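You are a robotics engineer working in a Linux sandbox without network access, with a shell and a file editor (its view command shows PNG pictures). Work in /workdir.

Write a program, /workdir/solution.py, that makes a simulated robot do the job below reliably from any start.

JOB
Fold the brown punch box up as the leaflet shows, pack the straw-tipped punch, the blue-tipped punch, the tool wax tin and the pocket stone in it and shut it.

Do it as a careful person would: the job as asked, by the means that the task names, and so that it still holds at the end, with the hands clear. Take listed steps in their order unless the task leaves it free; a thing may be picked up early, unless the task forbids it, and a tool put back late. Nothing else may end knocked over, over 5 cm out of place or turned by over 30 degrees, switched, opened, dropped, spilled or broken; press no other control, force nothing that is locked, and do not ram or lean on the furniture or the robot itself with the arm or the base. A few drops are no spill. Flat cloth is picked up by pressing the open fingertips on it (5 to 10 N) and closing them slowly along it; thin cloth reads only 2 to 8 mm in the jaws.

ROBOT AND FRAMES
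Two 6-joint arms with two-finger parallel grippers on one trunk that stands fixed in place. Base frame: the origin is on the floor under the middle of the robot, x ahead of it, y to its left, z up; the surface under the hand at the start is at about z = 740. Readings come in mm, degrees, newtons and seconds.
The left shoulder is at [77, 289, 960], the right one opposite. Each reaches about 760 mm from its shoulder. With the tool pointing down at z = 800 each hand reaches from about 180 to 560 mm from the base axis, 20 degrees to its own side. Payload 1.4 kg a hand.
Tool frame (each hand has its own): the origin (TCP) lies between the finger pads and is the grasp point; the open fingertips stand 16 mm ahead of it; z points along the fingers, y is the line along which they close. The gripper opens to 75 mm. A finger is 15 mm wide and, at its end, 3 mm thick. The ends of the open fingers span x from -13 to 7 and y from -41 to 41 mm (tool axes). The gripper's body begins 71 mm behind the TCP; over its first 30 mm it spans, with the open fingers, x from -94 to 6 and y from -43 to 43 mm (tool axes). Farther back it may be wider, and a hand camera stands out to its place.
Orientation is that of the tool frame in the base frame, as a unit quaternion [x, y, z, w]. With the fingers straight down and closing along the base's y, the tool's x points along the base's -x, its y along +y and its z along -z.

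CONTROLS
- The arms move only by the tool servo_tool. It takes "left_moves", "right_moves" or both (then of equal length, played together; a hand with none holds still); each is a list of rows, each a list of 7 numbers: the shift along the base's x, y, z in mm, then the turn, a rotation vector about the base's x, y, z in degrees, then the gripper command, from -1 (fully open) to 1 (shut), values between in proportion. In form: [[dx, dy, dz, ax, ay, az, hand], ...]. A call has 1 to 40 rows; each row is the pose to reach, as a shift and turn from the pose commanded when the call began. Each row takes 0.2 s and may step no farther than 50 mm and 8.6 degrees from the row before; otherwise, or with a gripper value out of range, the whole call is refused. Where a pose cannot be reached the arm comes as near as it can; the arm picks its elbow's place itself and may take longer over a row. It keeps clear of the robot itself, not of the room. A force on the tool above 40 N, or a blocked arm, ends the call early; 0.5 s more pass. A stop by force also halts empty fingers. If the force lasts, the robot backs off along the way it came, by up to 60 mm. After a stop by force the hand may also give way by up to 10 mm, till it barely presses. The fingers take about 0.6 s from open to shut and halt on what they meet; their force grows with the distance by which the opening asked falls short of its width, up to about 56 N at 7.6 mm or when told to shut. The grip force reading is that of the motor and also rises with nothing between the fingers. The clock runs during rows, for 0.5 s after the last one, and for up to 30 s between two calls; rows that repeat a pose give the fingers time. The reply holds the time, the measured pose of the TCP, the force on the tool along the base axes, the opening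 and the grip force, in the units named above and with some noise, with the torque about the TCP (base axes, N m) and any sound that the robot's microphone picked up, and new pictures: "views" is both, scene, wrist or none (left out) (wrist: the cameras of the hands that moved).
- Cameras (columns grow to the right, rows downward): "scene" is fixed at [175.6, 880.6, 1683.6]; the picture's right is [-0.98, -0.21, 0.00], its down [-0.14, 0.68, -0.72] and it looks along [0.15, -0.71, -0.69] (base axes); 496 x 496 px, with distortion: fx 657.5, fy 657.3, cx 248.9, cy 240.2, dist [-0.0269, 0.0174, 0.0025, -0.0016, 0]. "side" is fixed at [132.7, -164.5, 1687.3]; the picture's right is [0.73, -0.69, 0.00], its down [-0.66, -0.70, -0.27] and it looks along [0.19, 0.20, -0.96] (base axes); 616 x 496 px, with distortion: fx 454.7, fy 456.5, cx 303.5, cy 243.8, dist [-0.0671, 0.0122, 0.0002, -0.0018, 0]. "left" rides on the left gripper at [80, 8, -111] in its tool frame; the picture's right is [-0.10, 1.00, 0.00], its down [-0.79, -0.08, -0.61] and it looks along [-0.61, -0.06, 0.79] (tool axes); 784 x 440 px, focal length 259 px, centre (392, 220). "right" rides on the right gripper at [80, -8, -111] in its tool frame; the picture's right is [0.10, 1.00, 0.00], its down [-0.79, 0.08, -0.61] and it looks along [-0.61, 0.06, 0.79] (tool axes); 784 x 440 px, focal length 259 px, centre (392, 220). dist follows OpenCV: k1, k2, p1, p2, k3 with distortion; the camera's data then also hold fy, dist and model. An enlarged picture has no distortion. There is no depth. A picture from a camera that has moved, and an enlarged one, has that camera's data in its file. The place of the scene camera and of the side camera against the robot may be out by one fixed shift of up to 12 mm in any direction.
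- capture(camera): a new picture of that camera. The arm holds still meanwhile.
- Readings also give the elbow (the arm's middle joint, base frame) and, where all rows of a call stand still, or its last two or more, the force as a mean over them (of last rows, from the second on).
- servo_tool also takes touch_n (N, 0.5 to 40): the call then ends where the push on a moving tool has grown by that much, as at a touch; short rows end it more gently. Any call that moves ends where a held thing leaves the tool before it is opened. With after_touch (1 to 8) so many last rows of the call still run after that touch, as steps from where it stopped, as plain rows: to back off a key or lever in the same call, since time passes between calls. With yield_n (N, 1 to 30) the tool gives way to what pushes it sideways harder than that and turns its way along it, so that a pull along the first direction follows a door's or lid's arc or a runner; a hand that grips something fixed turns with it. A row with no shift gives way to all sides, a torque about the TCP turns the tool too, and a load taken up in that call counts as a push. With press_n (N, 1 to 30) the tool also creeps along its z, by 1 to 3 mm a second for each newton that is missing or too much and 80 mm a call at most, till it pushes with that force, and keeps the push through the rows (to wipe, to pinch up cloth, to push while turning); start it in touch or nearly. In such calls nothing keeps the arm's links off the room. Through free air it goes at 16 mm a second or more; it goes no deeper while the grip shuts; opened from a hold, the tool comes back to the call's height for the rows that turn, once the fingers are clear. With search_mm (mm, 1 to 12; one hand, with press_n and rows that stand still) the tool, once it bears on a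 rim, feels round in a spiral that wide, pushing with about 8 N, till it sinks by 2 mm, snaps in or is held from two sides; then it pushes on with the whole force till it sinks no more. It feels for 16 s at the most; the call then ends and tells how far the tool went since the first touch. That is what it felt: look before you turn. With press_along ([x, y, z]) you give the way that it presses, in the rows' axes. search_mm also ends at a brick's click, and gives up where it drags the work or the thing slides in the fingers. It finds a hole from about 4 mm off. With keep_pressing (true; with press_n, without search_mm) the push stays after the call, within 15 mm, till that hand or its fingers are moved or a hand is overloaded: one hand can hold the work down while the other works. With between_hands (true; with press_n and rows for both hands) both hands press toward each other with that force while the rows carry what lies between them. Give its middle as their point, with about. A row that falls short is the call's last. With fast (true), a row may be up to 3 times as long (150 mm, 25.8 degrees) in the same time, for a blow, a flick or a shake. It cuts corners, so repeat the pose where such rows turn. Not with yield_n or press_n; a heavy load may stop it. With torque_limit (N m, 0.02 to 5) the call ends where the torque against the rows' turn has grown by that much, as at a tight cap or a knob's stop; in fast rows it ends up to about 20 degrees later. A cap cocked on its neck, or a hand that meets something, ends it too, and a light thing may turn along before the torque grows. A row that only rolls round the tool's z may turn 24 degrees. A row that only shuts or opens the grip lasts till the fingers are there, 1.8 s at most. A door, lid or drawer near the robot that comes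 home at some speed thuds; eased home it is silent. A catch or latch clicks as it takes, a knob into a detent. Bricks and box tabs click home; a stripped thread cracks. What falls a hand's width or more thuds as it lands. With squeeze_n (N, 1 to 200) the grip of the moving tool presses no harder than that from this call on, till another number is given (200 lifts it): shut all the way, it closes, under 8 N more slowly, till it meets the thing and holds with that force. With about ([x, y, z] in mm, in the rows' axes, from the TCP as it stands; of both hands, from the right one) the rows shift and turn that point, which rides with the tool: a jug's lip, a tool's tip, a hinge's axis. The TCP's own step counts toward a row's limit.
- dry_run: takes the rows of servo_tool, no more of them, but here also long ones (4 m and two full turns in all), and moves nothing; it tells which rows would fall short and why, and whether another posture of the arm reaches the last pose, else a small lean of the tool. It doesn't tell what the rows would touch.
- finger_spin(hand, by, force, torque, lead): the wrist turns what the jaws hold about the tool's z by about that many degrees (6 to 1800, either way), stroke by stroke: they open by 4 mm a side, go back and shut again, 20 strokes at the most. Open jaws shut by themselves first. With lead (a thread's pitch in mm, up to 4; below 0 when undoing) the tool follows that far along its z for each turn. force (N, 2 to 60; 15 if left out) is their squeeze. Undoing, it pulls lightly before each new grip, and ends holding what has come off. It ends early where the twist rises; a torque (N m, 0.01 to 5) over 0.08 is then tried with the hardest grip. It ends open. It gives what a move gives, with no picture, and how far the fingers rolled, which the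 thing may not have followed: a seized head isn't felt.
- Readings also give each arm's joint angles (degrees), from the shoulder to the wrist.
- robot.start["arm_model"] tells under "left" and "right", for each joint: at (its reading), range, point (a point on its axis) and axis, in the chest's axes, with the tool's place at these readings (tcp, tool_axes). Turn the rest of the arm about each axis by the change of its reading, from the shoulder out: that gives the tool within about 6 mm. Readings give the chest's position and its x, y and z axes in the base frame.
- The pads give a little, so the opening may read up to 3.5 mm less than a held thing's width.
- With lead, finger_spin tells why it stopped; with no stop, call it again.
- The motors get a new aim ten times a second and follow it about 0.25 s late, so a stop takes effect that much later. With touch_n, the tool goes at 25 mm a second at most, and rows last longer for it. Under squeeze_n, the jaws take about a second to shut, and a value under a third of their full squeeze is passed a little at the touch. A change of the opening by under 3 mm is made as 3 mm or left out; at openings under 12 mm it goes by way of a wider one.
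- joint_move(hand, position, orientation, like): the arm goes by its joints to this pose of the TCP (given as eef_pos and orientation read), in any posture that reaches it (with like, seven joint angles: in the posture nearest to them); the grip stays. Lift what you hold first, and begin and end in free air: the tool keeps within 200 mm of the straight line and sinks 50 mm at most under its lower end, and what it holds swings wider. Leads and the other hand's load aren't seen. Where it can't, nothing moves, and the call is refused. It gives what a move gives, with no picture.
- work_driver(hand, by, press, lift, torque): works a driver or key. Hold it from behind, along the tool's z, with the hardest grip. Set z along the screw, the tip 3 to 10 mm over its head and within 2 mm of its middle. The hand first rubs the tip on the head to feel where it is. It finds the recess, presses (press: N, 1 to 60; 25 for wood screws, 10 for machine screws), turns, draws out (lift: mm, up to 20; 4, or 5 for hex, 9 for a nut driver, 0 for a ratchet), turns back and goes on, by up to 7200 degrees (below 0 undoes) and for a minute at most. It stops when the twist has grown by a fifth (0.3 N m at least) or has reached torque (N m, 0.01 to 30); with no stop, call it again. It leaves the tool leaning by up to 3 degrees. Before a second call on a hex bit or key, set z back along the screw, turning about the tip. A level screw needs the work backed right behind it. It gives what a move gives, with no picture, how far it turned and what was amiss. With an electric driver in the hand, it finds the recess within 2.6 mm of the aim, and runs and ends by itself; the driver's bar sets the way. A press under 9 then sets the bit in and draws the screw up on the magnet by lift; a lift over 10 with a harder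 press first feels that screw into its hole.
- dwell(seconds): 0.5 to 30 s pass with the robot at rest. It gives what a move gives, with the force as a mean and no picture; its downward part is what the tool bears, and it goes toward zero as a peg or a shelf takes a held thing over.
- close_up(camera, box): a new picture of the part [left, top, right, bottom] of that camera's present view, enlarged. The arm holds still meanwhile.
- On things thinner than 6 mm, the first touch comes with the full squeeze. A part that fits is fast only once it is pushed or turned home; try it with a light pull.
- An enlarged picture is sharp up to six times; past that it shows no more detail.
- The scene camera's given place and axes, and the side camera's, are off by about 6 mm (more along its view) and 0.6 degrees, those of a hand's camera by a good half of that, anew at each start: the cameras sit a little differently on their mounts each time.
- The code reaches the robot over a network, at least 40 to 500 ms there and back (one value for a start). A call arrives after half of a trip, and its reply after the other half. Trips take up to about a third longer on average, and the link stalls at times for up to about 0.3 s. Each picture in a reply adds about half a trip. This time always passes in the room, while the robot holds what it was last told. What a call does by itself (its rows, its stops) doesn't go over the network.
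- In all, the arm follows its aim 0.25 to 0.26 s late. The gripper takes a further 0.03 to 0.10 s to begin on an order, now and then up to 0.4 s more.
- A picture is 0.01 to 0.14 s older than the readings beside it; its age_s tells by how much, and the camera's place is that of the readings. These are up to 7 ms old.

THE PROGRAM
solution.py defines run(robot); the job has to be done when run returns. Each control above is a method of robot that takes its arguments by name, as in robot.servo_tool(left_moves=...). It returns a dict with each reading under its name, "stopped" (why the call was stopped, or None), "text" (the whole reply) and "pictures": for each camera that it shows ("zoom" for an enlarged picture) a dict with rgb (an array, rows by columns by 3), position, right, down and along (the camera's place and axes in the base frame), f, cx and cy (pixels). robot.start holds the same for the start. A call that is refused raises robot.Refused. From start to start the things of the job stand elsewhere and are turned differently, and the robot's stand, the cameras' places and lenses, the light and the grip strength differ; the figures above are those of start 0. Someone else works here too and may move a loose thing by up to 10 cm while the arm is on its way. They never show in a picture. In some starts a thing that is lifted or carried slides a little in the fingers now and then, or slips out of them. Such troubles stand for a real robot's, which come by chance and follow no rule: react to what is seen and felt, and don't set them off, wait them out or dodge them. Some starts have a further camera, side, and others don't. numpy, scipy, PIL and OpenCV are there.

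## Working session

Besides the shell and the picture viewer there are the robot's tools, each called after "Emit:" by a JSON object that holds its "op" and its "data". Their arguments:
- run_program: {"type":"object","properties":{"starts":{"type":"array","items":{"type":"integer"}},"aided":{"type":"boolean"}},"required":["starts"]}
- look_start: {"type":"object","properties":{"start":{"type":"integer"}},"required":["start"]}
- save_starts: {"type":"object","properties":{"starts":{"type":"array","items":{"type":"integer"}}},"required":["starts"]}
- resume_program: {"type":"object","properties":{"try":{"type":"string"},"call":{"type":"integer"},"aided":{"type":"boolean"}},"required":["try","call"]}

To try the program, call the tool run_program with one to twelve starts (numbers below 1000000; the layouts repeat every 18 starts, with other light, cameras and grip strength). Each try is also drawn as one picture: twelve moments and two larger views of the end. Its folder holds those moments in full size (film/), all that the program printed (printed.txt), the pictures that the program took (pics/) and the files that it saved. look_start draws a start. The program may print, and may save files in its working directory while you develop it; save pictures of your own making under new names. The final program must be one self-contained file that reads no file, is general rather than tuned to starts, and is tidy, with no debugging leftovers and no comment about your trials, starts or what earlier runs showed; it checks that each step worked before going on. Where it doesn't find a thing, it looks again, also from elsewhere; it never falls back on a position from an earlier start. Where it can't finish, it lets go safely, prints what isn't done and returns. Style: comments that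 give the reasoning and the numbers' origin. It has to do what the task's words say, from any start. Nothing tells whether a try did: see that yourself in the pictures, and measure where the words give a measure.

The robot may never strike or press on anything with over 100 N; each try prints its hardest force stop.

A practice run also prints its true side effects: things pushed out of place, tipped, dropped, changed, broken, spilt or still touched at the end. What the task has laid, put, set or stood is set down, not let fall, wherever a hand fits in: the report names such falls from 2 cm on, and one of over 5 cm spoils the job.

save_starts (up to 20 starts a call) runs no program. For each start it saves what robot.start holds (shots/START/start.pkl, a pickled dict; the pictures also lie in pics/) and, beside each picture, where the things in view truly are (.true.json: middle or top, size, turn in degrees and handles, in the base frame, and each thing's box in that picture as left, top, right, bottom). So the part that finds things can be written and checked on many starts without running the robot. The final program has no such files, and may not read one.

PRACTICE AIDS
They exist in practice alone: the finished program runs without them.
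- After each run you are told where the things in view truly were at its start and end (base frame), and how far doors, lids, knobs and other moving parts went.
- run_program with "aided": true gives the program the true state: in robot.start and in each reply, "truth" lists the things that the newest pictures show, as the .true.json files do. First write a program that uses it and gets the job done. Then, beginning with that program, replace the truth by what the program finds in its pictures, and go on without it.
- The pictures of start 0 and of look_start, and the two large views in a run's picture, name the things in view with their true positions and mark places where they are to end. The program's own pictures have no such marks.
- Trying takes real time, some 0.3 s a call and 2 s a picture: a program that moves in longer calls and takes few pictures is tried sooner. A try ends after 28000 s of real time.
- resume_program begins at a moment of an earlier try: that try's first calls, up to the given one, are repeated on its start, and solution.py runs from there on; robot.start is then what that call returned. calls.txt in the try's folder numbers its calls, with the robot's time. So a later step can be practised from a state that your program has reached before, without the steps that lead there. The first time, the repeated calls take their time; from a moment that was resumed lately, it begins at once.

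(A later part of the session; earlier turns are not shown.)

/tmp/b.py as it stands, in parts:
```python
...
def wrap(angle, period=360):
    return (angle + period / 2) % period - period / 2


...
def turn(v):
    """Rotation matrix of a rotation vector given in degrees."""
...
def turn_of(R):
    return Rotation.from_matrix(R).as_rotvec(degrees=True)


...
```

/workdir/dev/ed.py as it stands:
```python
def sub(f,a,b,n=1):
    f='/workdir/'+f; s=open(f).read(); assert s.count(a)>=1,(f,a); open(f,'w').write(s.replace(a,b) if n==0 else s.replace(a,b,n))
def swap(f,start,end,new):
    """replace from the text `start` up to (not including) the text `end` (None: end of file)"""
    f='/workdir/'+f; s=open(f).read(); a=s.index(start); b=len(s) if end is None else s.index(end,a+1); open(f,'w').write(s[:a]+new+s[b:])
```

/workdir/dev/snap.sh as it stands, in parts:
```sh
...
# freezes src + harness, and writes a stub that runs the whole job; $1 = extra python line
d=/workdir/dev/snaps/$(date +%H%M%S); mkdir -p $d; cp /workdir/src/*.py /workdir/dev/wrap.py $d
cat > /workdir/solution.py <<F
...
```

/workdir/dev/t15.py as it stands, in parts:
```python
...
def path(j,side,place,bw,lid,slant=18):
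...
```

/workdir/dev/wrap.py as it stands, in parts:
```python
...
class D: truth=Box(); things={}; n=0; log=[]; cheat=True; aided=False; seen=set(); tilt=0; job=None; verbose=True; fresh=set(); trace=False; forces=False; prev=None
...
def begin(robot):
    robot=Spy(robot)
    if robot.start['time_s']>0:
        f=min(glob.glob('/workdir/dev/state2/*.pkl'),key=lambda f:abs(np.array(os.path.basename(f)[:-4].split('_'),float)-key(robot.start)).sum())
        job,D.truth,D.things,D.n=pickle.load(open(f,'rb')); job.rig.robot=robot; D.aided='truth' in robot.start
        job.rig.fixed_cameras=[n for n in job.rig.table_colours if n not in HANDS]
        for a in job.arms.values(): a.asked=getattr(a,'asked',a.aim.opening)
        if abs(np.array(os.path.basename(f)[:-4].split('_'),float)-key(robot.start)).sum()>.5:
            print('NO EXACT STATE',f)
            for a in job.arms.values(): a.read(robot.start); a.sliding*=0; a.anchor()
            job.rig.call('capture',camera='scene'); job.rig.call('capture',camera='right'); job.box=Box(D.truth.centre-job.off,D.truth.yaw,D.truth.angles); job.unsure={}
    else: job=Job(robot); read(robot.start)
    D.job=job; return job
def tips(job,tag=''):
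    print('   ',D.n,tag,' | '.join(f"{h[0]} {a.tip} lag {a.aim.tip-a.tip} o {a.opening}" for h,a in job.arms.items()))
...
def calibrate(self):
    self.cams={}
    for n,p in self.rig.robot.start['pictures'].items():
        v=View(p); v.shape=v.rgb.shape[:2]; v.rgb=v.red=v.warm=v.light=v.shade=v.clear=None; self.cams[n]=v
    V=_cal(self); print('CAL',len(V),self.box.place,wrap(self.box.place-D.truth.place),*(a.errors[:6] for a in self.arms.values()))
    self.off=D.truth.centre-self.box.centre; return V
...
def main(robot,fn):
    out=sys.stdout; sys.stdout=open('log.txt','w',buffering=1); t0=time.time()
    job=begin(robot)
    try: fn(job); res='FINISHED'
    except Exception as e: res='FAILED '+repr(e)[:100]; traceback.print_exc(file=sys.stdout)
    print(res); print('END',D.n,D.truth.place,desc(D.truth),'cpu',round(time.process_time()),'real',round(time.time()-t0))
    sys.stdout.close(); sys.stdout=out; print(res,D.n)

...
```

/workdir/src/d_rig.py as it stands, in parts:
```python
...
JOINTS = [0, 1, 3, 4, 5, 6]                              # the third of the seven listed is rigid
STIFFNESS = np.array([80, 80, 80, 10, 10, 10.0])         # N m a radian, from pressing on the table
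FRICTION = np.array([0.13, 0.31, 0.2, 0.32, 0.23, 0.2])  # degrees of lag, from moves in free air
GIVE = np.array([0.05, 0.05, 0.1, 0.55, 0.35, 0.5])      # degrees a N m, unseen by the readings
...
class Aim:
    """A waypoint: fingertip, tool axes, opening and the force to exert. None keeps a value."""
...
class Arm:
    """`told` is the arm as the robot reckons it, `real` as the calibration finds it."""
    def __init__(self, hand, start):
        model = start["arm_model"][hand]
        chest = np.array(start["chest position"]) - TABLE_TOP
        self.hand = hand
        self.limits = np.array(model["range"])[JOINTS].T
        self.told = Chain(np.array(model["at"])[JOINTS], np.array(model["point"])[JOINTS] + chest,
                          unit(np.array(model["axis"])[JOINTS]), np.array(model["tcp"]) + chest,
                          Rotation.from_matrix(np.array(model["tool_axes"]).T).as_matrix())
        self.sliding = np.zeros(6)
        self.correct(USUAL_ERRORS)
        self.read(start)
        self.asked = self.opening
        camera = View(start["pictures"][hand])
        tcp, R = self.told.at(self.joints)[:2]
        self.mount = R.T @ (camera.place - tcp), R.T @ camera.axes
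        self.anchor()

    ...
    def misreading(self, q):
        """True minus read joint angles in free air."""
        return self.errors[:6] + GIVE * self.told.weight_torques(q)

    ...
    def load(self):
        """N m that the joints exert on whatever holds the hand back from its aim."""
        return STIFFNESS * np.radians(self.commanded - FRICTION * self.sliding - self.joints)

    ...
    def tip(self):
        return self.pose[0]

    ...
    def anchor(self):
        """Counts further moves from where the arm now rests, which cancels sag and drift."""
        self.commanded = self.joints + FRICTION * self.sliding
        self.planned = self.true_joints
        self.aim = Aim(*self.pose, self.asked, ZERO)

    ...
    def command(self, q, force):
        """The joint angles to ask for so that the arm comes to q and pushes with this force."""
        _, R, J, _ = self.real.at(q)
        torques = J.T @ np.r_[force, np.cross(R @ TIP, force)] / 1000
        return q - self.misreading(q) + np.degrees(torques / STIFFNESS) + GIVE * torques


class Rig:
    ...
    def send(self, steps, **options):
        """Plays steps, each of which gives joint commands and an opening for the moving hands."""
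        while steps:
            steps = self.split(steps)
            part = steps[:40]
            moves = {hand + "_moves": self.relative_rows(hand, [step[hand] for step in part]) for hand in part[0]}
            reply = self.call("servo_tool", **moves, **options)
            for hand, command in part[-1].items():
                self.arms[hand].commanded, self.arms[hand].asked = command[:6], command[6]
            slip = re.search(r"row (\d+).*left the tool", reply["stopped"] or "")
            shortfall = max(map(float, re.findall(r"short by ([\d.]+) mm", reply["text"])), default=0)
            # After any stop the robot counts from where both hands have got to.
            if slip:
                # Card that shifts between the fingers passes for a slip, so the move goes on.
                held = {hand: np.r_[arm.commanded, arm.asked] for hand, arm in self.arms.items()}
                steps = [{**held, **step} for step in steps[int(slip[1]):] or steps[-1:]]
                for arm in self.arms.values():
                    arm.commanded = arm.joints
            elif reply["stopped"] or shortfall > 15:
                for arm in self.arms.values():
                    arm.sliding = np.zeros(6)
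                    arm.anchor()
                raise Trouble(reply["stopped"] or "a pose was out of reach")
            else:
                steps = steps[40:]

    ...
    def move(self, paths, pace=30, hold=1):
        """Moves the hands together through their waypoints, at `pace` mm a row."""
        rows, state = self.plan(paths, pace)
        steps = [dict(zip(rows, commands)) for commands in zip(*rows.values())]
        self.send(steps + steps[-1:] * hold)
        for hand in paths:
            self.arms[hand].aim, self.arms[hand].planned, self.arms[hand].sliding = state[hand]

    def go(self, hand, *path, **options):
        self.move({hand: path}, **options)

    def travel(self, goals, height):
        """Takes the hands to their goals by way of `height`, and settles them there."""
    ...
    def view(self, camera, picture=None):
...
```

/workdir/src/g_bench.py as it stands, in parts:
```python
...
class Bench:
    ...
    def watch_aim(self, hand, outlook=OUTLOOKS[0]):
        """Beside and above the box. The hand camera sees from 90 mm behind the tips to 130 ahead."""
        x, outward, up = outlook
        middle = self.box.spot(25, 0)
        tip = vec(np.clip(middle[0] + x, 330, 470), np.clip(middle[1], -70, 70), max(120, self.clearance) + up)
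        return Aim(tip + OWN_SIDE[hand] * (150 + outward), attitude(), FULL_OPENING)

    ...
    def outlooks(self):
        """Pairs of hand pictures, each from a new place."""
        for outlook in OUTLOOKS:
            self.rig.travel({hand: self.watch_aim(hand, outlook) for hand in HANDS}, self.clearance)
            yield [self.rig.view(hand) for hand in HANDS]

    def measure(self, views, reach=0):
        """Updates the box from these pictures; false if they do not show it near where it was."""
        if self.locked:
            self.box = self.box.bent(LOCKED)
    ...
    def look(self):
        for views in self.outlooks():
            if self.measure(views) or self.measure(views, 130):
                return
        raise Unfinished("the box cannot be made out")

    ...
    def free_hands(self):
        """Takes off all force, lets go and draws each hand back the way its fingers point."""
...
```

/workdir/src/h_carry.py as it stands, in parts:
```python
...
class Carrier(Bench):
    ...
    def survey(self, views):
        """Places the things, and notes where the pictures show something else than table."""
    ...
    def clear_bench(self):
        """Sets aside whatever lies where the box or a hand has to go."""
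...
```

```bash
cd /workdir; cat runs/084_start23/log.txt | cut -c1-250 | head -40
```

```text
cmd [ 4.8 64.8 39.2 71.6 90.3 96.9] joints [ 4.8 63.8 38.4 71.6 90.1 96.6] 
  !! 95 dry_run ['every row is in reach'] None
every row is in reach
0 [ 6.1 63.8 40.  71.9 90.2 91.2 28. ] [ 6.  64.3  0.  38.  72.9 89.7 91.2] [583.2 200.  841.8] [ 1.3  0.2 -0.1]
2 [ 8.7 62.3 41.4 72.2 90.1 80.9 28. ] [ 8.5 63.2  0.  38.1 74.  89.2 80.8] [568.  177.8 850.3] [11.  -2.2  0.4]
4 [11.5 61.1 42.  72.7 89.9 70.9 28. ] [11.2 61.9  0.  38.6 74.8 88.9 70.8] [551.2 157.3 858.4] [-9.4  2.4 -1.5]
6 [14.6 60.3 42.  73.5 89.7 61.1 28. ] [14.3 61.6  0.  38.3 75.6 88.5 61. ] [535.4 134.9 862.2] [11.6 -2.   0. ]
8 [17.9 59.7 41.2 74.5 89.5 51.5 41.4] [17.4 61.6  0.  35.7 77.3 88.4 51.6] [523.6 113.6 873.5] [ 4.7 -2.  -0.2]
10 [21.4 59.3 40.3 75.7 89.4 42.2 54.9] [21.  61.3  0.  34.  77.3 88.  41.9] [513.5  88.2 882.9] [-0.6  1.8  0.1]
12 [25.  59.1 38.9 77.2 89.3 33.  68.3] [24.6 62.3  0.  30.8 76.1 87.8 32.8] [511.5  60.4 887.2] [ 3.7 -2.8 -1. ]
14 [26.9 59.2 38.1 78.  89.2 28.5 75. ] [26.6 62.9  0.  27.6 74.8 87.8 28.2] [516.7  41.5 896.9] [-8.5  5.4 -3.7]
16 [26.9 59.2 38.1 78.  89.2 28.5 75. ] [26.5 62.7  0.  28.1 74.6 87.7 28.1] [516.2  42.1 895.8] [-7.5  3.1 -3.3]
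  !! 105 dry_run ['every row is in reach'] None
every row is in reach
0 [26.9 59.1 38.5 78.  89.7 28.9 75. ] [26.6 61.4  0.  39.1 79.4 89.4 29.1] [465.8  70.6 860.8] [-7.8  4.  -3.1]
2 [26.9 59.1 38.5 78.  89.7 28.9 75. ] [26.7 61.4  0.  38.5 79.6 89.5 29.2] [467.3  69.5 863.1] [ 4.1 -2.4 -0.8]
  !! 108 dry_run ['every row is in reach'] None
every row is in reach
0 [26.9 59.1 38.1 77.4 89.6 28.5 75. ] [26.7 58.6  0.  38.8 79.7 89.5 28.3] [469.7  69.  884. ] [-0.3 -0.1 -1. ]
  111 f/look ok n446 0.92 d[-5.4  7.4  0.9] 
FINISHED
END 111 [ 508. -148.  145.]  cpu 1 real 14
```

```bash
cd /workdir; cat > solution.py <<'E'
import sys; sys.path[:0]=['/workdir/dev']
from wrap import *
D.cheat=False
def f(job):
    st=job.rig.robot.start; P={h:[np.array(st[h+'_eef_pos']),Rotation.from_quat(st[h+'_orientation']).as_matrix()] for h in HANDS}
    call=job.rig.call
    def c(name,**k):
        r=call(name,**k)
        if name=='servo_tool' and 'left_moves' in k:
            h='left'; row=np.array(k['left_moves'][-1]); P[h]=[P[h][0]+row[:3],turn(row[3:6])@P[h][1]]
            R=Rotation.from_quat(r[h+'_orientation']).as_matrix(); fr=sys._getframe(1)
            while fr.f_code.co_filename.endswith('d_rig.py'): fr=fr.f_back
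            print('   P',D.n,fr.f_code.co_name,len(k['left_moves']),'cmd-meas',P[h][0]-r[h+'_eef_pos'],turn_of(P[h][1]@R.T),'q',np.array(r['left_joint angles'])[JOINTS],np.array(r[h+'_eef_pos']))
        return r
    job.rig.call=c
    job.survey(job.calibrate()); job.clear_bench()
    job.look()
def run(robot): main(robot,f)
E
```

```text
(no output)
```

Emit:
{"op": "run_program", "data": {"starts": [23], "aided": true}}

```text
start 23: the program ran to its end; ended at 165 s after 97 calls; force stops 1, the hardest at 40 N; side effects: none; picture: runs/085_start23/film.png
truly, at the start (base frame, mm): brown punch box middle [508.0, -148.0, 741.0], turned 55.0 degrees; straw-tipped punch middle [411.0, 84.0, 749.0], turned 12.0 degrees; brown punch box inside top [506.0, -147.0, 743.0], turned 55.0 degrees; blue-tipped punch middle [547.0, 95.0, 748.0], turned -145.0 degrees; tool wax tin middle [525.0, -419.0, 749.0], turned 170.0 degrees; pocket stone middle [440.0, -368.0, 748.0], turned 64.0 degrees; brown punch box left back ear middle [381.0, -180.0, 741.0], turned to 0.0 degrees (shut 90.0, open 0.0); brown punch box left side middle [451.0, -230.0, 741.0], turned to -0.0 degrees (shut 90.0, open 0.0); brown punch box left lid wing middle [317.0, -123.0, 741.0], turned to 0.0 degrees (shut 90.0, open 0.0); brown punch box left front ear middle [525.0, -280.0, 741.0], turned to -0.0 degrees (shut 90.0, open 0.0); brown punch box back wall middle [437.0, -99.0, 741.0], turned to -0.0 degrees (shut 90.0, open 0.0); brown punch box lid middle [370.0, -52.0, 741.0], turned to -0.0 degrees (shut 90.0, open 0.0); folded blue t-shirt middle [540.0, 458.0, 769.0], turned -89.0 degrees; folded blue t-shirt middle [536.0, 448.0, 749.0], turned -91.0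 degrees; brown punch box front wall middle [579.0, -198.0, 741.0], turned to -0.0 degrees (shut 90.0, open 0.0); brown punch box lid flap middle [306.0, -8.0, 741.0], turned to 0.0 degrees (shut 90.0, open 0.0)
truly, at the end (base frame, mm): brown punch box middle [508.0, -148.0, 741.0], turned 55.0 degrees; straw-tipped punch middle [588.0, 210.0, 749.0], turned 88.0 degrees; brown punch box inside top [506.0, -147.0, 743.0], turned 55.0 degrees; blue-tipped punch middle [540.0, 237.0, 748.0], turned -91.0 degrees; tool wax tin middle [525.0, -419.0, 749.0], turned 170.0 degrees; pocket stone middle [438.0, -395.0, 748.0], turned -1.0 degrees; brown punch box right back ear middle [494.0, -18.0, 741.0], turned to 0.0 degrees (shut 90.0, open 0.0); brown punch box left side middle [451.0, -230.0, 741.0], turned to -0.0 degrees (shut 90.0, open 0.0); brown punch box left front ear middle [525.0, -280.0, 741.0], turned to -0.0 degrees (shut 90.0, open 0.0); brown punch box right lid wing middle [418.0, 22.0, 741.0], turned to 0.0 degrees (shut 90.0, open 0.0); brown punch box left back ear middle [381.0, -180.0, 741.0], turned to 0.0 degrees (shut 90.0, open 0.0); brown punch box right side middle [564.0, -67.0, 741.0], turned to -0.0 degrees (shut 90.0, open 0.0); brown punch box front wall middle [579.0, -198.0, 741.0], turned to -0.0 degrees (shut 90.0, open 0.0); brown punch box wall top middle [600.0, -212.0, 741.0], turned to -0.0 degrees (shut 90.0, open 0.0); brown punch box back wall middle [437.0, -99.0, 741.0], turned to -0.0 degrees (shut 90.0, open 0.0); brown punch box inner wall middle [621.0, -227.0, 741.0], turned to 0.0 degrees (shut 90.0, open 0.0)
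truly, parts that move: brown punch box left back ear turns from 90 (shut) to 0 (open) degrees: 0 at the start, 0 to 0 on the way, 0 at the end; brown punch box left side turns from 90 (shut) to 0 (open) degrees: -0 at the start, -0 to -0 on the way, -0 at the end; brown punch box left lid wing turns from 90 (shut) to 0 (open) degrees: 0 at the start, 0 to 0 on the way, 0 at the end; brown punch box left front ear turns from 90 (shut) to 0 (open) degrees: -0 at the start, -0 to -0 on the way, -0 at the end; brown punch box back wall turns from 90 (shut) to 0 (open) degrees: -0 at the start, -0 to -0 on the way, -0 at the end; brown punch box lid turns from 90 (shut) to 0 (open) degrees: -0 at the start, -0 to -0 on the way, -0 at the end; brown punch box front wall turns from 90 (shut) to 0 (open) degrees: -0 at the start, -0 to -0 on the way, -0 at the end; brown punch box lid flap turns from 90 (shut) to 0 (open) degrees: 0 at the start, 0 to 0 on the way, 0 at the end
FAILED Trouble('stopped in row 16 (left hand): the force on the tool passed its limit at 40 N (the readings 97
```

```bash
cd /workdir; cat runs/085_start23/log.txt | cut -c1-170 | grep "   P\|!!"
```

```text
   P 1 calibrate 15 cmd-meas [-0.5  1.3 -1. ] [0.3 0.4 0.1] q [30.6 46.9 64.8 67.9 89.2 30.6] [414.2  61.5 865.5]
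   P 4 calibrate 10 cmd-meas [ 3.2 -1.1  2.1] [-0.5 -0.   0.4] q [26.6 67.8 36.2 54.3 58.6 32.1] [510.7 -44.7 855.4]
   P 7 calibrate 10 cmd-meas [-4.2 -1.  -0. ] [-0.3  0.4 -0.2] q [ 0.5 42.6 95.9 36.9 39.4  2. ] [435.6 167.  829.3]
   P 10 calibrate 14 cmd-meas [ 0.7 -0.6  1.3] [ 0.1 -0.5 -0.3] q [ 37.   61.7  34.9  63.5  76.7 -30.4] [488.5 -43.7 877.3]
   P 13 calibrate 22 cmd-meas [0.6 0.8 2.8] [-0.  -0.7  0.3] q [ 9.9 34.1 87.6 52.7 79.5 66.3] [454.8 160.5 869.8]
   P 16 calibrate 16 cmd-meas [ 0.9 -0.8  3.8] [-0.4 -0.5 -0.4] q [43.6 57.6 41.2 63.7 81.5 15.9] [414.7 -88.8 884.7]
   P 19 calibrate 12 cmd-meas [ 1.3 -2.6  4.4] [-0.4 -0.8 -0.4] q [13.1 62.8 40.6 67.3 79.5 -4.8] [542.8 159.9 840.1]
   P 22 calibrate 10 cmd-meas [-2.5 -0.6  1.4] [-0.1  0.1 -0.1] q [12.1 49.3 85.9 25.6 38.6 20.5] [471.7  69.1 830.4]
   P 25 calibrate 11 cmd-meas [ 1.8 -0.8  2.9] [-0.1 -0.7 -0.4] q [ 27.7  30.1 103.2  30.3  67.  -18. ] [387.   68.4 829.6]
   P 28 calibrate 10 cmd-meas [ 6.3 -6.1 15.7] [-1.5 -1.6 -0.1] q [33.3 66.9 43.2 34.6 62.5 -0.1] [524.1 -96.3 829.6]
   P 31 calibrate 13 cmd-meas [-4.5  0.2 -1.6] [-0.2  0.8  0. ] q [ 3.4 45.9 65.4 62.  59.6  5.6] [495.2 186.1 891.3]
   P 35 over 12 cmd-meas [ 1.3 -0.7  2. ] [0.3 0.1 0.2] q [22.8 61.8 45.5 61.9 98.7 58.7] [542.1  84.1 824.8]
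   P 36 over 2 cmd-meas [ 1.  -0.2 -0.6] [ 0.2 -0.1 -0.1] q [22.8 63.7 39.6 65.5 99.3 58.2] [547.8  84.2 834.7]
   P 37 over 2 cmd-meas [ 0.2 -0.5  3.1] [-0.1 -0.5  0. ] q [22.8 63.6 40.5 64.1 99.3 58.2] [550.4  83.1 832.4]
   P 39 pick 4 cmd-meas [ 1.7  0.6 -0.9] [ 0.2 -0.1  0.5] q [22.6 64.5 48.7 55.9 99.4 59.9] [547.   85.8 788.7]
   P 40 pick 2 cmd-meas [ 0.2  0.8 -2.7] [0.2 0.5 0.1] q [22.7 64.7 47.2 56.8 99.7 60.1] [550.1  85.  793.6]
   P 41 pick 2 cmd-meas [-0.3  0.4 -2.1] [-0.1  0.6 -0.2] q [22.6 65.4 46.6 56.8 99.3 59.8] [550.1  84.4 789.8]
   P 43 pick 4 cmd-meas [-0.3  1.2 -4.4] [-0.   0.7 -0.1] q [22.6 66.4 50.3 52.2 99.3 59.7] [548.3  85.6 765.8]
   P 44 pick 6 cmd-meas [-1.1  1.4 -4.1] [0.2 0.4 0. ] q [22.5 66.8 49.5 52.6 99.  59.5] [549.1  85.4 765.5]
   P 45 bring 3 cmd-meas [ 6.3 -1.4 15.2] [-0.6 -1.5 -0. ] q [22.4 65.6 48.3 56.8 99.1 59.6] [542.2  88.5 780.4]
   P 46 bring 10 cmd-meas [1.8 0.4 7. ] [-0.1 -0.7  0.2] q [  6.5  53.4  70.4  54.  101.5  98.6] [540.6 235.9 785.5]
   P 47 bring 3 cmd-meas [2.4 0.  7.6] [-0.  -0.9  0.2] q [  6.4  53.5  70.4  54.1 101.4  98.6] [540.  236.3 784.9]
   P 48 carry 2 cmd-meas [ 4.9 -1.4 10. ] [-0.1 -1.6 -0.2] q [  6.7  52.7  70.9  53.1 101.5  98.9] [543.4 233.8 789.1]
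   P 49 carry 2 cmd-meas [ 4.6 -1.  11.3] [-0.  -1.3 -0.2] q [  6.6  52.5  70.9  53.5 101.5  98.5] [542.6 234.5 791. ]
   P 50 set_down 3 cmd-meas [ 2.7 -0.5 -0.1] [ 0.1 -0.3  0. ] q [  6.6  53.5  72.   50.7 101.5  98.2] [544.3 234.1 778.7]
   P 51 set_down 4 cmd-meas [ 3.  -0.5  0.4] [ 0.1 -0.5  0. ] q [  6.6  54.6  72.6  49.3 101.5  98.2] [543.8 234.2 768.2]
   P 52 let_go 2 cmd-meas [ 3.  -0.5  0.5] [ 0.1 -0.5  0. ] q [  6.6  54.6  72.6  49.3 101.5  98.2] [543.8 234.2 768.1]
   P 53 let_go 4 cmd-meas [ 3.1 -0.6  0.6] [ 0.1 -0.5  0. ] q [  6.6  54.6  72.6  49.2 101.5  98.2] [543.7 234.3 768. ]
   P 54 let_go 5 cmd-meas [ 1.1 -2.3  6.4] [-0.  -0.4  0.2] q [  8.2  50.3  65.2  60.7 101.5  99.8] [547.3 220.  832.3]
   P 56 stand_by 18 cmd-meas [-1.5 -1.  -0.9] [-0.1  0.5 -0.3] q [16.3 48.5 56.3 70.4 88.2 18.3] [485.  155.5 887.6]
   P 57 stand_by 2 cmd-meas [ 2.1 -1.4  2.2] [ 0.  -0.5  0.1] q [16.7 47.4 61.  67.4 89.4 18.6] [478.5 158.1 875.9]
   P 58 stand_by 2 cmd-meas [-0.4 -0.2 -1.6] [ 0.3  0.3 -0. ] q [16.8 47.5 59.5 68.1 89.4 18.6] [481.8 156.2 880.9]
   P 79 over 8 cmd-meas [ 0.5 -1.   2.6] [-0.5 -0.8  0.2] q [28.3 41.7 83.3 51.6 88.9 40. ] [407.6  77.6 824.9]
   P 80 over 2 cmd-meas [1.8 0.3 2. ] [-0.3 -0.7  0.1] q [28.4 40.2 84.7 50.5 89.4 40.3] [407.7  77.9 828.7]
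   P 82 pick 4 cmd-meas [-0.4 -0.1 -1.7] [-0.1  0.2  0.1] q [28.5 44.3 88.2 42.9 89.1 42.8] [407.3  74.9 786.3]
   P 84 pick 4 cmd-meas [-0.6 -1.2 -3.2] [-0.1  0.1 -0. ] q [28.4 47.  89.2 39.5 89.  42.8] [407.   75.7 763.3]
   P 85 pick 6 cmd-meas [-0.3 -0.  -2.7] [ 0.   0.  -0.1] q [28.4 47.1 89.1 39.4 88.8 42.9] [406.7  74.5 762.8]
   P 86 bring 3 cmd-meas [ 3.7 -1.6  8.7] [-0.5 -0.7 -0. ] q [28.6 44.8 88.  43.4 88.9 42.9] [404.6  74.7 784.1]
   P 87 bring 14 cmd-meas [10.3 -2.2 16.3] [-0.8 -2.   0.2] q [ 4.9 68.9 43.7 65.4 90.4 96.8] [583.8 212.4 775.7]
   P 88 bring 3 cmd-meas [ 6.  -1.9 11.8] [-0.6 -1.2  0.2] q [ 4.9 68.9 42.8 65.5 90.3 96.8] [588.1 212.1 780.2]
   P 89 carry 2 cmd-meas [ 2.3 -5.2  9.3] [-0.8 -1.  -0.3] q [ 5.  68.2 39.7 66.6 89.4 97.1] [599.  207.4 801.5]
   P 90 carry 2 cmd-meas [ 7.8 -3.2 15.3] [-0.7 -2.2 -0.3] q [ 5.4 68.2 43.3 64.9 89.8 97. ] [589.2 205.9 785. ]
   P 91 set_down 2 cmd-meas [ 4.1 -1.1  7.5] [-0.5 -0.8 -0. ] q [ 5.1 70.6 40.  65.3 89.8 96.6] [595.4 207.2 778.5]
   P 92 set_down 4 cmd-meas [ 3.5 -1.5  5.6] [-0.5 -1.  -0. ] q [ 5.1 71.9 39.6 64.4 89.8 96.5] [596.7 207.6 768.7]
   P 93 let_go 2 cmd-meas [ 3.5 -1.5  5.6] [-0.5 -1.  -0. ] q [ 5.1 71.9 39.6 64.4 89.8 96.5] [596.7 207.6 768.7]
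   P 94 let_go 4 cmd-meas [ 3.6 -1.2  5.6] [-0.5 -1.  -0. ] q [ 5.2 71.9 39.7 64.4 89.8 96.6] [596.6 207.3 768.7]
   P 95 let_go 5 cmd-meas [ 3.  -0.6  4.7] [-0.2 -1.3 -0.1] q [ 5.  63.7 39.9 68.8 88.7 96.5] [599.2 205.  841.5]
  !! 97 servo_tool [] stopped in row 16 (left hand): the force on the tool passed its limit at 40 N (the readings are from after the stop); the commanded pose is now the 
   P 97 outlooks 18 cmd-meas [-52.8   8.2  47. ] [ 4.3  7.7 -7.9] q [24.1 68.  28.8 69.6 87.3 33.4] [535.9  52.3 848. ]
```

```bash
cd /workdir; cat > solution.py <<'E'
import sys; sys.path[:0]=['/workdir/dev']
from wrap import *
D.cheat=False
def f(job):
    st=job.rig.robot.start; P={h:[np.array(st[h+'_eef_pos']),Rotation.from_quat(st[h+'_orientation']).as_matrix()] for h in HANDS}
    print(job.arms['left'].limits)
    call=job.rig.call
    def c(name,**k):
        r=call(name,**k); h='left'
        if name=='servo_tool' and 'left_moves' in k:
            row=np.array(k['left_moves'][-1]); P[h]=[P[h][0]+row[:3],turn(row[3:6])@P[h][1]]
        if 'left_eef_pos' in r:
            R=Rotation.from_quat(r[h+'_orientation']).as_matrix()
            print('   P',D.n,name,len(k.get('left_moves',[])),'cmd-meas',P[h][0]-r[h+'_eef_pos'],turn_of(P[h][1]@R.T),'q',np.array(r['left_joint angles'])[JOINTS],np.array(r[h+'_eef_pos']),np.array(r['left_wrist_force']),r['time_s'])
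            if r['stopped']: P[h]=[np.array(r[h+'_eef_pos']),R]
        return r
    job.rig.call=c
    a=job.arms['left']; home=Aim(a.aim.tip.copy(),a.aim.axes.copy(),28); goal=job.watch_aim('left')
    def tr(tag,fn):
        print(tag)
        try: fn()
        except Trouble as t: print('TROUBLE',t)
        job.rig.call('dwell',seconds=2)
    tr('left only, no opening',lambda: job.rig.go('left',Aim(goal.tip,goal.axes,28),pace=35))
    tr('back',lambda: job.rig.go('left',home,pace=35))
    tr('left only, opening',lambda: job.rig.go('left',goal,pace=35))
    tr('back',lambda: job.rig.go('left',home,pace=35))
    tr('both',lambda: job.rig.move({h:[job.watch_aim(h)] for h in HANDS},pace=35))
    tr('in',lambda: job.rig.go('left',Aim(goal.tip+vec(-80,60)),pace=35))
    tr('back',lambda: job.rig.go('left',home,pace=35))
def run(robot): main(robot,f)
E
```

```text
(no output)
```

Emit:
{"op": "resume_program", "data": {"try": "083_start23", "call": 94, "aided": true}}

```text
start 23: the program ran to its end; ended at 216 s after 14 calls; force stops 0; side effects: none; picture: runs/086_start23/film.png
truly, at the start (base frame, mm): brown punch box middle [508.0, -148.0, 741.0], turned 55.0 degrees; straw-tipped punch middle [411.0, 84.0, 749.0], turned 12.0 degrees; brown punch box inside top [506.0, -147.0, 743.0], turned 55.0 degrees; blue-tipped punch middle [547.0, 95.0, 748.0], turned -145.0 degrees; tool wax tin middle [525.0, -419.0, 749.0], turned 170.0 degrees; pocket stone middle [440.0, -368.0, 748.0], turned 64.0 degrees; brown punch box left back ear middle [381.0, -180.0, 741.0], turned to 0.0 degrees (shut 90.0, open 0.0); brown punch box left side middle [451.0, -230.0, 741.0], turned to -0.0 degrees (shut 90.0, open 0.0); brown punch box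 left lid wing middle [317.0, -123.0, 741.0], turned to 0.0 degrees (shut 90.0, open 0.0); brown punch box left front ear middle [525.0, -280.0, 741.0], turned to -0.0 degrees (shut 90.0, open 0.0); brown punch box back wall middle [437.0, -99.0, 741.0], turned to -0.0 degrees (shut 90.0, open 0.0); brown punch box lid middle [370.0, -52.0, 741.0], turned to -0.0 degrees (shut 90.0, open 0.0); folded blue t-shirt middle [540.0, 458.0, 769.0], turned -89.0 degrees; folded blue t-shirt middle [536.0, 448.0, 749.0], turned -91.0 degrees; brown punch box front wall middle [579.0, -198.0, 741.0], turned to -0.0 degrees (shut 90.0, open 0.0); brown punch box lid flap middle [306.0, -8.0, 741.0], turned to 0.0 degrees (shut 90.0, open 0.0)
truly, at the end (base frame, mm): brown punch box middle [508.0, -148.0, 741.0], turned 55.0 degrees; straw-tipped punch middle [581.0, 215.0, 749.0], turned 89.0 degrees; brown punch box inside top [506.0, -147.0, 743.0], turned 55.0 degrees; blue-tipped punch middle [538.0, 234.0, 748.0], turned -92.0 degrees; tool wax tin middle [525.0, -419.0, 749.0], turned 170.0 degrees; pocket stone middle [439.0, -396.0, 748.0], turned -1.0 degrees; brown punch box left side middle [451.0, -230.0, 741.0], turned to -0.0 degrees (shut 90.0, open 0.0); brown punch box left front ear middle [525.0, -280.0, 741.0], turned to -0.0 degrees (shut 90.0, open 0.0); brown punch box left back ear middle [381.0, -180.0, 741.0], turned to 0.0 degrees (shut 90.0, open 0.0); brown punch box front wall middle [579.0, -198.0, 741.0], turned to -0.0 degrees (shut 90.0, open 0.0); brown punch box wall top middle [600.0, -212.0, 741.0], turned to -0.0 degrees (shut 90.0, open 0.0); brown punch box back wall middle [437.0, -99.0, 741.0], turned to -0.0 degrees (shut 90.0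, open 0.0); brown punch box inner wall middle [621.0, -227.0, 741.0], turned to 0.0 degrees (shut 90.0, open 0.0); brown punch box right side middle [564.0, -67.0, 741.0], turned to -0.0 degrees (shut 90.0, open 0.0); brown punch box left lid wing middle [317.0, -123.0, 741.0], turned to 0.0 degrees (shut 90.0, open 0.0); brown punch box right front ear middle [638.0, -118.0, 741.0], turned to -0.0 degrees (shut 90.0, open 0.0)
truly, parts that move: brown punch box left back ear turns from 90 (shut) to 0 (open) degrees: 0 at the start, 0 to 0 on the way, 0 at the end; brown punch box left side turns from 90 (shut) to 0 (open) degrees: -0 at the start, -0 to -0 on the way, -0 at the end; brown punch box left lid wing turns from 90 (shut) to 0 (open) degrees: 0 at the start, 0 to 0 on the way, 0 at the end; brown punch box left front ear turns from 90 (shut) to 0 (open) degrees: -0 at the start, -0 to -0 on the way, -0 at the end; brown punch box back wall turns from 90 (shut) to 0 (open) degrees: -0 at the start, -0 to -0 on the way, -0 at the end; brown punch box lid turns from 90 (shut) to 0 (open) degrees: -0 at the start, -0 to -0 on the way, -0 at the end; brown punch box front wall turns from 90 (shut) to 0 (open) degrees: -0 at the start, -0 to -0 on the way, -0 at the end; brown punch box lid flap turns from 90 (shut) to 0 (open) degrees: 0 at the start, 0 to 0 on the way, 0 at the end
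FINISHED 108
```

```bash
cd /workdir; cat runs/086_start23/log.txt | cut -c1-200 | head -40
```

```text
[[-148.  -88.    2.  -88.    2. -118.]
 [ 173.  118.  175.   88.  178.  118.]]
left only, no opening
   P 95 servo_tool 14 cmd-meas [-29.2  15.2   1.4] [ 3.1  7.2 -0.6] q [26.4 62.2 29.6 75.2 88.  28.4] [510.5  46.3 893.2] [-9.1  4.7 -3.8] 177.2
   P 96 dwell 0 cmd-meas [-30.8  16.3  -0.8] [ 3.4  7.5 -0.8] q [26.4 62.2 29.1 75.2 88.  28.4] [512.1  45.2 895.4] [-8.   4.2 -2.8] 179.9
back
   P 97 servo_tool 14 cmd-meas [2.3 3.7 3.8] [ 0.7 -0.6  0.1] q [ 4.9 64.5 39.1 70.9 89.4 96.8] [592.7 208.7 836.1] [-8.6  0.4 -0.3] 183.5
   P 98 dwell 0 cmd-meas [1.9 3.3 3.4] [ 0.7 -0.5  0.1] q [ 4.9 64.4 39.1 70.9 89.4 96.8] [593.1 209.1 836.5] [-0.9 -0.2 -0.1] 186.2
left only, opening
   P 99 servo_tool 14 cmd-meas [-33.   17.9  -0.6] [ 3.7  8.  -0.6] q [26.5 62.4 28.8 74.7 87.9 28.3] [514.3  43.6 895.2] [-9.8  4.5 -4.2] 189.8
   P 100 dwell 0 cmd-meas [-34.8  18.7  -3. ] [ 3.9  8.5 -0.7] q [26.5 62.5 28.2 74.7 87.9 28.3] [516.1  42.8 897.6] [-7.9  3.9 -2.7] 192.5
back
   P 101 servo_tool 14 cmd-meas [ 1.1  2.9 -0.8] [ 0.8 -0.2  0.2] q [ 4.8 64.1 38.9 71.1 89.4 96.7] [593.9 209.5 840.7] [-8.4  0.4 -0.5] 196.1
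   P 102 dwell 0 cmd-meas [ 0.7  3.1 -1. ] [ 0.7 -0.   0.2] q [ 4.8 64.1 38.9 71.  89.4 96.6] [594.3 209.3 840.9] [-2.3  0.7  0.2] 198.8
both
   P 103 servo_tool 14 cmd-meas [-26.   15.7   3.1] [ 2.8  6.4 -0.5] q [26.6 62.3 29.9 75.5 87.9 28.4] [507.3  45.8 891.5] [-8.3  3.8 -2.4] 202.4
   P 104 dwell 0 cmd-meas [-26.2  15.8   2.9] [ 2.9  6.5 -0.5] q [26.6 62.3 29.8 75.5 87.9 28.4] [507.5  45.7 891.7] [-6.7  4.  -2.7] 205.1
in
   P 105 servo_tool 4 cmd-meas [9.  0.3 8.2] [-1.7 -3.  -0.2] q [23.8 32.8 84.4 61.  88.  25.5] [394.  125.5 882.6] [-0.2  0.2  0.1] 206.8
   P 106 dwell 0 cmd-meas [4.3 1.9 4.8] [-1.1 -1.6 -0.3] q [23.7 32.2 84.4 60.1 87.9 25.5] [398.7 123.9 886. ] [ 3.5 -1.3  1.6] 209.5
back
   P 107 servo_tool 14 cmd-meas [1.6 2.2 2.8] [ 0.8 -0.3  0.1] q [ 4.7 64.3 39.4 71.1 89.3 96.6] [591.6 210.4 836.9] [-8.8  1.1 -0.3] 213.1
   P 108 dwell 0 cmd-meas [3.1 2.2 4.9] [ 0.7 -0.7  0.1] q [ 4.7 64.2 39.9 71.  89.4 96.6] [590.1 210.4 834.8] [-5.8 -0.3 -1. ] 215.9
FINISHED
END 108 [ 508. -148.  145.]  cpu 1 real 19
```

```bash
cd /workdir; cat dev/dry.py; cat src/e_cal.py
```

```text
"""Offline reach check of all the steps, with every saved calibration."""
import sys,glob,pickle,os,collections; sys.path[:0]=['/workdir/src']
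from j_job import *
import d_rig
np.set_printoptions(suppress=True,linewidth=200,precision=0)
def jobs():
    seen={}
    for f in sorted(glob.glob('/workdir/dev/state2/*.pkl'),key=os.path.getmtime):
        j=pickle.load(open(f,'rb'))[0]; seen.setdefault(tuple(j.arms['left'].errors.round(3)),f)
    return list(seen.values())
STAT=collections.defaultdict(lambda:[99,'',0,999,0]); FAIL=collections.Counter()
def where():
    fr=sys._getframe(2); names=[]
    while fr:
        if fr.f_code.co_filename.endswith(('i_fold.py','j_job.py')) : return f'{fr.f_code.co_name}:{fr.f_lineno}'
        fr=fr.f_back
    return 'look'
def move(self,paths,pace=30,hold=1):
    w=where()
    try: rows,state=self.plan(paths,max(pace,20))
    except Trouble as t: FAIL[w]+=1; raise
    for h in paths:
        a=self.arms[h]; q=np.array(rows[h])[:,:6]; m=np.minimum(q-a.limits[0],a.limits[1]-q).min(0); m[3]=99; s=STAT[w+' '+h[0]]
        if m.min()<s[0]: s[0]=m.min(); s[1]=f'J{m.argmin()+1}'
        a.aim,a.planned,a.sliding=state[h]
        R=a.real.at(a.planned)[1]; s[2]=max(s[2],np.linalg.norm(turn_of(R@a.aim.axes.T)))
        for qq in q[::2]:
            tcp,R=a.real.at(qq+a.misreading(qq))[:2]; s[3]=min(s[3],(tcp+HAND_CORNERS@R.T)[:,0].min())
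        s[4]=max(s[4],abs(np.diff(q,axis=0)).max() if len(q)>1 else 0)
def patch():
    Rig.move=move; Rig.settle=lambda s,*h:None; Rig.call=lambda s,*a,**k:None
    def jaws(s,h,o,squeeze=200,rows=4): s.arms[h].aim.opening=o; s.arms[h].opening=9; return 5
    Rig.jaws=jaws; Arm.pose=property(lambda a:(a.aim.tip,a.aim.axes)); Arm.force=property(lambda a:ZERO)
    Bench.glance=lambda s,h:None
    def look(s): s.rig.travel({h:s.watch_aim(h) for h in HANDS},s.clearance); s.unsure={}
    Bench.look=look
    def mb(s,place): s.box=s.box.placed(*(np.array(place)+RNG.uniform(-1,1,3)*(12,12,4)))
    Folder.move_box=mb
    _slide=Bench.slide
    def slide(s,h,*p): _slide(s,h,*p[:-1],np.array(p[-1])+RNG.uniform(-1,1,3)*(6,6,2))
    Bench.slide=slide
RNG=np.random.default_rng(0)
def steps(j):
    def lock(): j.rig.clicks=2; j.lock_front(0); j.box=j.box.bent(LOCKED)
    def back(): j.raise_back(0); j.box=j.box.bent({'back wall':RNG.uniform(36,46),'lid':RNG.uniform(2,10)})
    return [lambda:j.raise_side('right',0),lambda:j.raise_side('left',0),lambda:j.fold_ears('back',0),lambda:j.fold_ears('front',0),lambda:j.square_sides(0),lock,back,lambda:j.fold_wing('left',0),lambda:j.fold_wing('right',0),lambda:j.fold_flap(0),lambda:j.shut_lid(0)]
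if __name__=='__main__':
    patch(); F=jobs(); n=0
    for f in F*int(sys.argv[1]):
        j=pickle.load(open(f,'rb'))[0]; j.box=Box(vec(330,0)); j.rig.clicks=0; n+=1
        for s in steps(j):
            try: j.look(); s()
            except Trouble as t: pass
    print(n,dict(FAIL))
    for k,s in STAT.items():
        if s[0]<8 or s[2]>6 or s[3]<190 or s[4]>15: print(k,f'margin {s[0]:.0f} {s[1]} lean {s[2]:.0f} xmin {s[3]:.0f} jump {s[4]:.0f}')
from d_rig import *
# ----------------------------------------------------------------------------------------------
# Calibration. The readings are centimetres off at the fingertips, and the folds need 2 mm. The
# flat blank is a target of known shape: each picture of it tells where the hand camera truly is.
# ----------------------------------------------------------------------------------------------
class Sighting:
    """One picture of the flat blank from a hand camera, and that camera's place against the blank."""

    def __init__(self, arm, view):
        self.arm, self.view, self.joints = arm, view, arm.joints
        self.good = False

    @property
    def true_joints(self):
        return self.joints + self.arm.misreading(self.joints)

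    def measure(self, blank, reach):
        self.view.place, self.view.axes = self.arm.camera(self.true_joints)
        if reach:
            blank = search_box(self.view, blank, NAMES, reach, 6, np.arange(-9, 10, 3))
        fit_box([self.view], blank, (12, 4) if reach else (3, 1), (0, 0), {})
        information = fit_box([self.view], blank, (12, 4), (0, 0), {}, radii=(3, 2, 2))[1]
        count, share = agreement([self.view], blank)
        self.good = count > 80 and share > 0.62
        R = turn(UP * blank.yaw)
        self.place, self.axes = (self.view.place - blank.centre) @ R, R.T @ self.view.axes
        self.covariance = np.linalg.inv(information[:6, :6] + 1e-4 * np.eye(6))

    def mismatch(self, blank):
        """Seen minus reckoned pose of the TCP, its covariance, and its slopes against the arm's
        errors and the blank's place."""
        q, R_blank = self.true_joints, turn(UP * blank.yaw)
        tcp, R, J, points = self.arm.real.at(q)
        place, axes = self.arm.camera(q)
        twist = R_blank @ self.axes @ axes.T
        miss = np.r_[blank.centre + R_blank @ self.place + twist @ (tcp - place) - tcp, turn_of(twist)]

        def about(point):
            return np.block([[np.eye(3), np.radians(crossing(point - tcp))], [np.zeros((3, 3)), np.eye(3)]])

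        arm_slopes = np.hstack([np.vstack([np.radians(J[:3]), J[3:]]), about(points[0]), about(place) @ block_diag(R, R)])
        lever = about(blank.centre)
        covariance = lever @ self.covariance @ lever.T + np.diag(np.repeat([0.7, 0.15], 3) ** 2)
        return miss, covariance, arm_slopes, -lever[:, [0, 1, 5]]


def fit_arms(arms, sightings, blank):
    """Fits both arms' errors and the blank's place to the sightings. Returns the blank and the
    sightings that agree with the fit."""
    usual, sightings = np.tile(USUAL_ERRORS, 2), [s for s in sightings if s.good]
    prior = np.r_[np.tile(ERROR_SPREAD, 2) ** -2, 1e-6, 1e-6, 1e-6]
    for tolerance in (1e4, 300, 50, 15, 15):
        normal, agreeing = np.diag(prior), []
        gradient = prior * np.r_[usual - np.concatenate([arms[hand].errors for hand in HANDS]), ZERO]
        for sighting in sightings:
            miss, covariance, arm_slopes, blank_slopes = sighting.mismatch(blank)
            J = np.hstack([arm_slopes * (sighting.arm.hand == hand) for hand in HANDS] + [blank_slopes])
            weight = np.linalg.inv(covariance)
            surprise = miss @ weight @ miss
            normal += J.T @ weight @ J / (1 + surprise / tolerance)
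            gradient += J.T @ weight @ miss / (1 + surprise / tolerance)
            agreeing += [sighting] * int(surprise < 25)
        step = np.linalg.solve(normal, gradient)
        for hand, change in zip(HANDS, step[:-3].reshape(2, -1)):
            arms[hand].correct(arms[hand].errors + change)
        blank = Box(blank.centre + vec(*step[-3:-1]), blank.yaw + step[-1])
    return blank, agreeing
```

```bash
cd /workdir; grep -h "short" runs/0[67]*/log.txt | cut -c1-330 | awk 'NR%3==1' | head -12; grep -h "!!" runs/07[37]*/log.txt | grep -v click | cut -c1-200 | sed 's/[0-9.]\+/N/g' | sort | uniq -c | sort -rn | head -12; grep -n "commanded\|anchor()" src/*.py | grep -v "^src/d_rig"
```

```text
  !! 135 servo_tool ['left hand out of reach, approached as far as the arm can: row 3 (row 3: the arm would meet the other arm; short by 5.0 mm and 3.0 degrees)'] None
  !! 129 servo_tool ['right hand out of reach, approached as far as the arm can: row 4 (row 4: the arm would meet the other arm; short by 13.0 mm and 0.0 degrees)'] None
      2   !! N servo_tool [] stopped in row N (left hand): the arm was blocked (hand on something outside); the commanded pose is now the measured one
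      2   !! N servo_tool ['right hand out of reach, approached as far as the arm can: row N (row N: the arm would meet the other arm; short by N mm and N degrees)', 'the right forearm leant on somethin
      1   !! N servo_tool [] stopped in row N (right hand): the force on the tool passed its limit at N N (the readings are from after the stop); the commanded pose is now the measured one
      1   !! N servo_tool ['right hand out of reach, approached as far as the arm can: row N (row N: the arm would meet the other arm; short by N mm and N degrees)'] None
      1   !! N servo_tool ['left hand out of reach, approached as far as the arm can: row N (row N: the arm would meet the other arm; short by N mm and N degrees)'] None
src/g_bench.py:176:                arm.anchor()
```

```bash
cd /workdir; python3 - <<'E'
import sys; sys.path.insert(0,'dev')
from ed import *
f='src/d_rig.py'
sub(f,'''        self.asked = self.opening
''','''        self.commanded, self.asked = self.joints, self.opening
''')
sub(f,'np.radians(self.commanded - FRICTION * self.sliding - self.joints)','np.radians(self.commanded - self.trim - FRICTION * self.sliding - self.joints)')
sub(f,'''        """Counts further moves from where the arm now rests, which cancels sag and drift."""
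        self.commanded = self.joints + FRICTION * self.sliding
''','''        """In free air: what the joints now lack of their command is sag, to be made up for from here on."""
        self.trim = self.commanded - FRICTION * self.sliding - self.joints
''')
sub(f,'''        return q - self.misreading(q) + np.degrees(torques / STIFFNESS) + GIVE * torques
''','''        return q - self.misreading(q) + np.degrees(torques / STIFFNESS) + GIVE * torques + self.trim
''')
sub(f,'''                    arm.sliding = np.zeros(6)
                    arm.anchor()
''','''                    arm.commanded, arm.sliding = arm.joints, np.zeros(6)
                    arm.anchor()
''')
f='src/g_bench.py'
sub(f,'''            self.rig.travel({hand: self.watch_aim(hand, outlook) for hand in HANDS}, self.clearance)
            yield [self.rig.view(hand) for hand in HANDS]
''','''            try:
                self.rig.travel({hand: self.watch_aim(hand, outlook) for hand in HANDS}, self.clearance)
            except Trouble:
                self.free_hands()
            yield [self.rig.view(hand) for hand in HANDS]
''')
sub(f,'np.clip(middle[0] + x, 330, 470)','np.clip(middle[0] + x, 330, 455)')
sub('dev/wrap.py',"a.asked=getattr(a,'asked',a.aim.opening)","a.asked=getattr(a,'asked',a.aim.opening); a.trim=getattr(a,'trim',np.zeros(6))")
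sub('dev/wrap.py','''def tips(job''','''_anchor=Arm.anchor
def anchor(a):
    _anchor(a)
    if abs(a.trim).max()>2.2: print('  trim',D.n,a.hand,a.trim,a.joints)
Arm.anchor=anchor
def tips(job''')
E
dev/snap.sh 'D.cheat=False
def f(job):
    job.survey(job.calibrate()); job.clear_bench(); job.look(); D.forces=True; job.move_box(FOR_SIDES); D.forces=False
    job.persist("raising the right side", partial(job.raise_side, "right"), lambda: job.angle("right side") > 85, 6)' f; cat solution.py
```

```text
import sys; sys.path[:0]=['/workdir/dev/snaps/152148']
from wrap import *
D.cheat=False
def f(job):
    job.survey(job.calibrate()); job.clear_bench(); job.look(); D.forces=True; job.move_box(FOR_SIDES); D.forces=False
    job.persist("raising the right side", partial(job.raise_side, "right"), lambda: job.angle("right side") > 85, 6)
def run(robot): main(robot, f)
```

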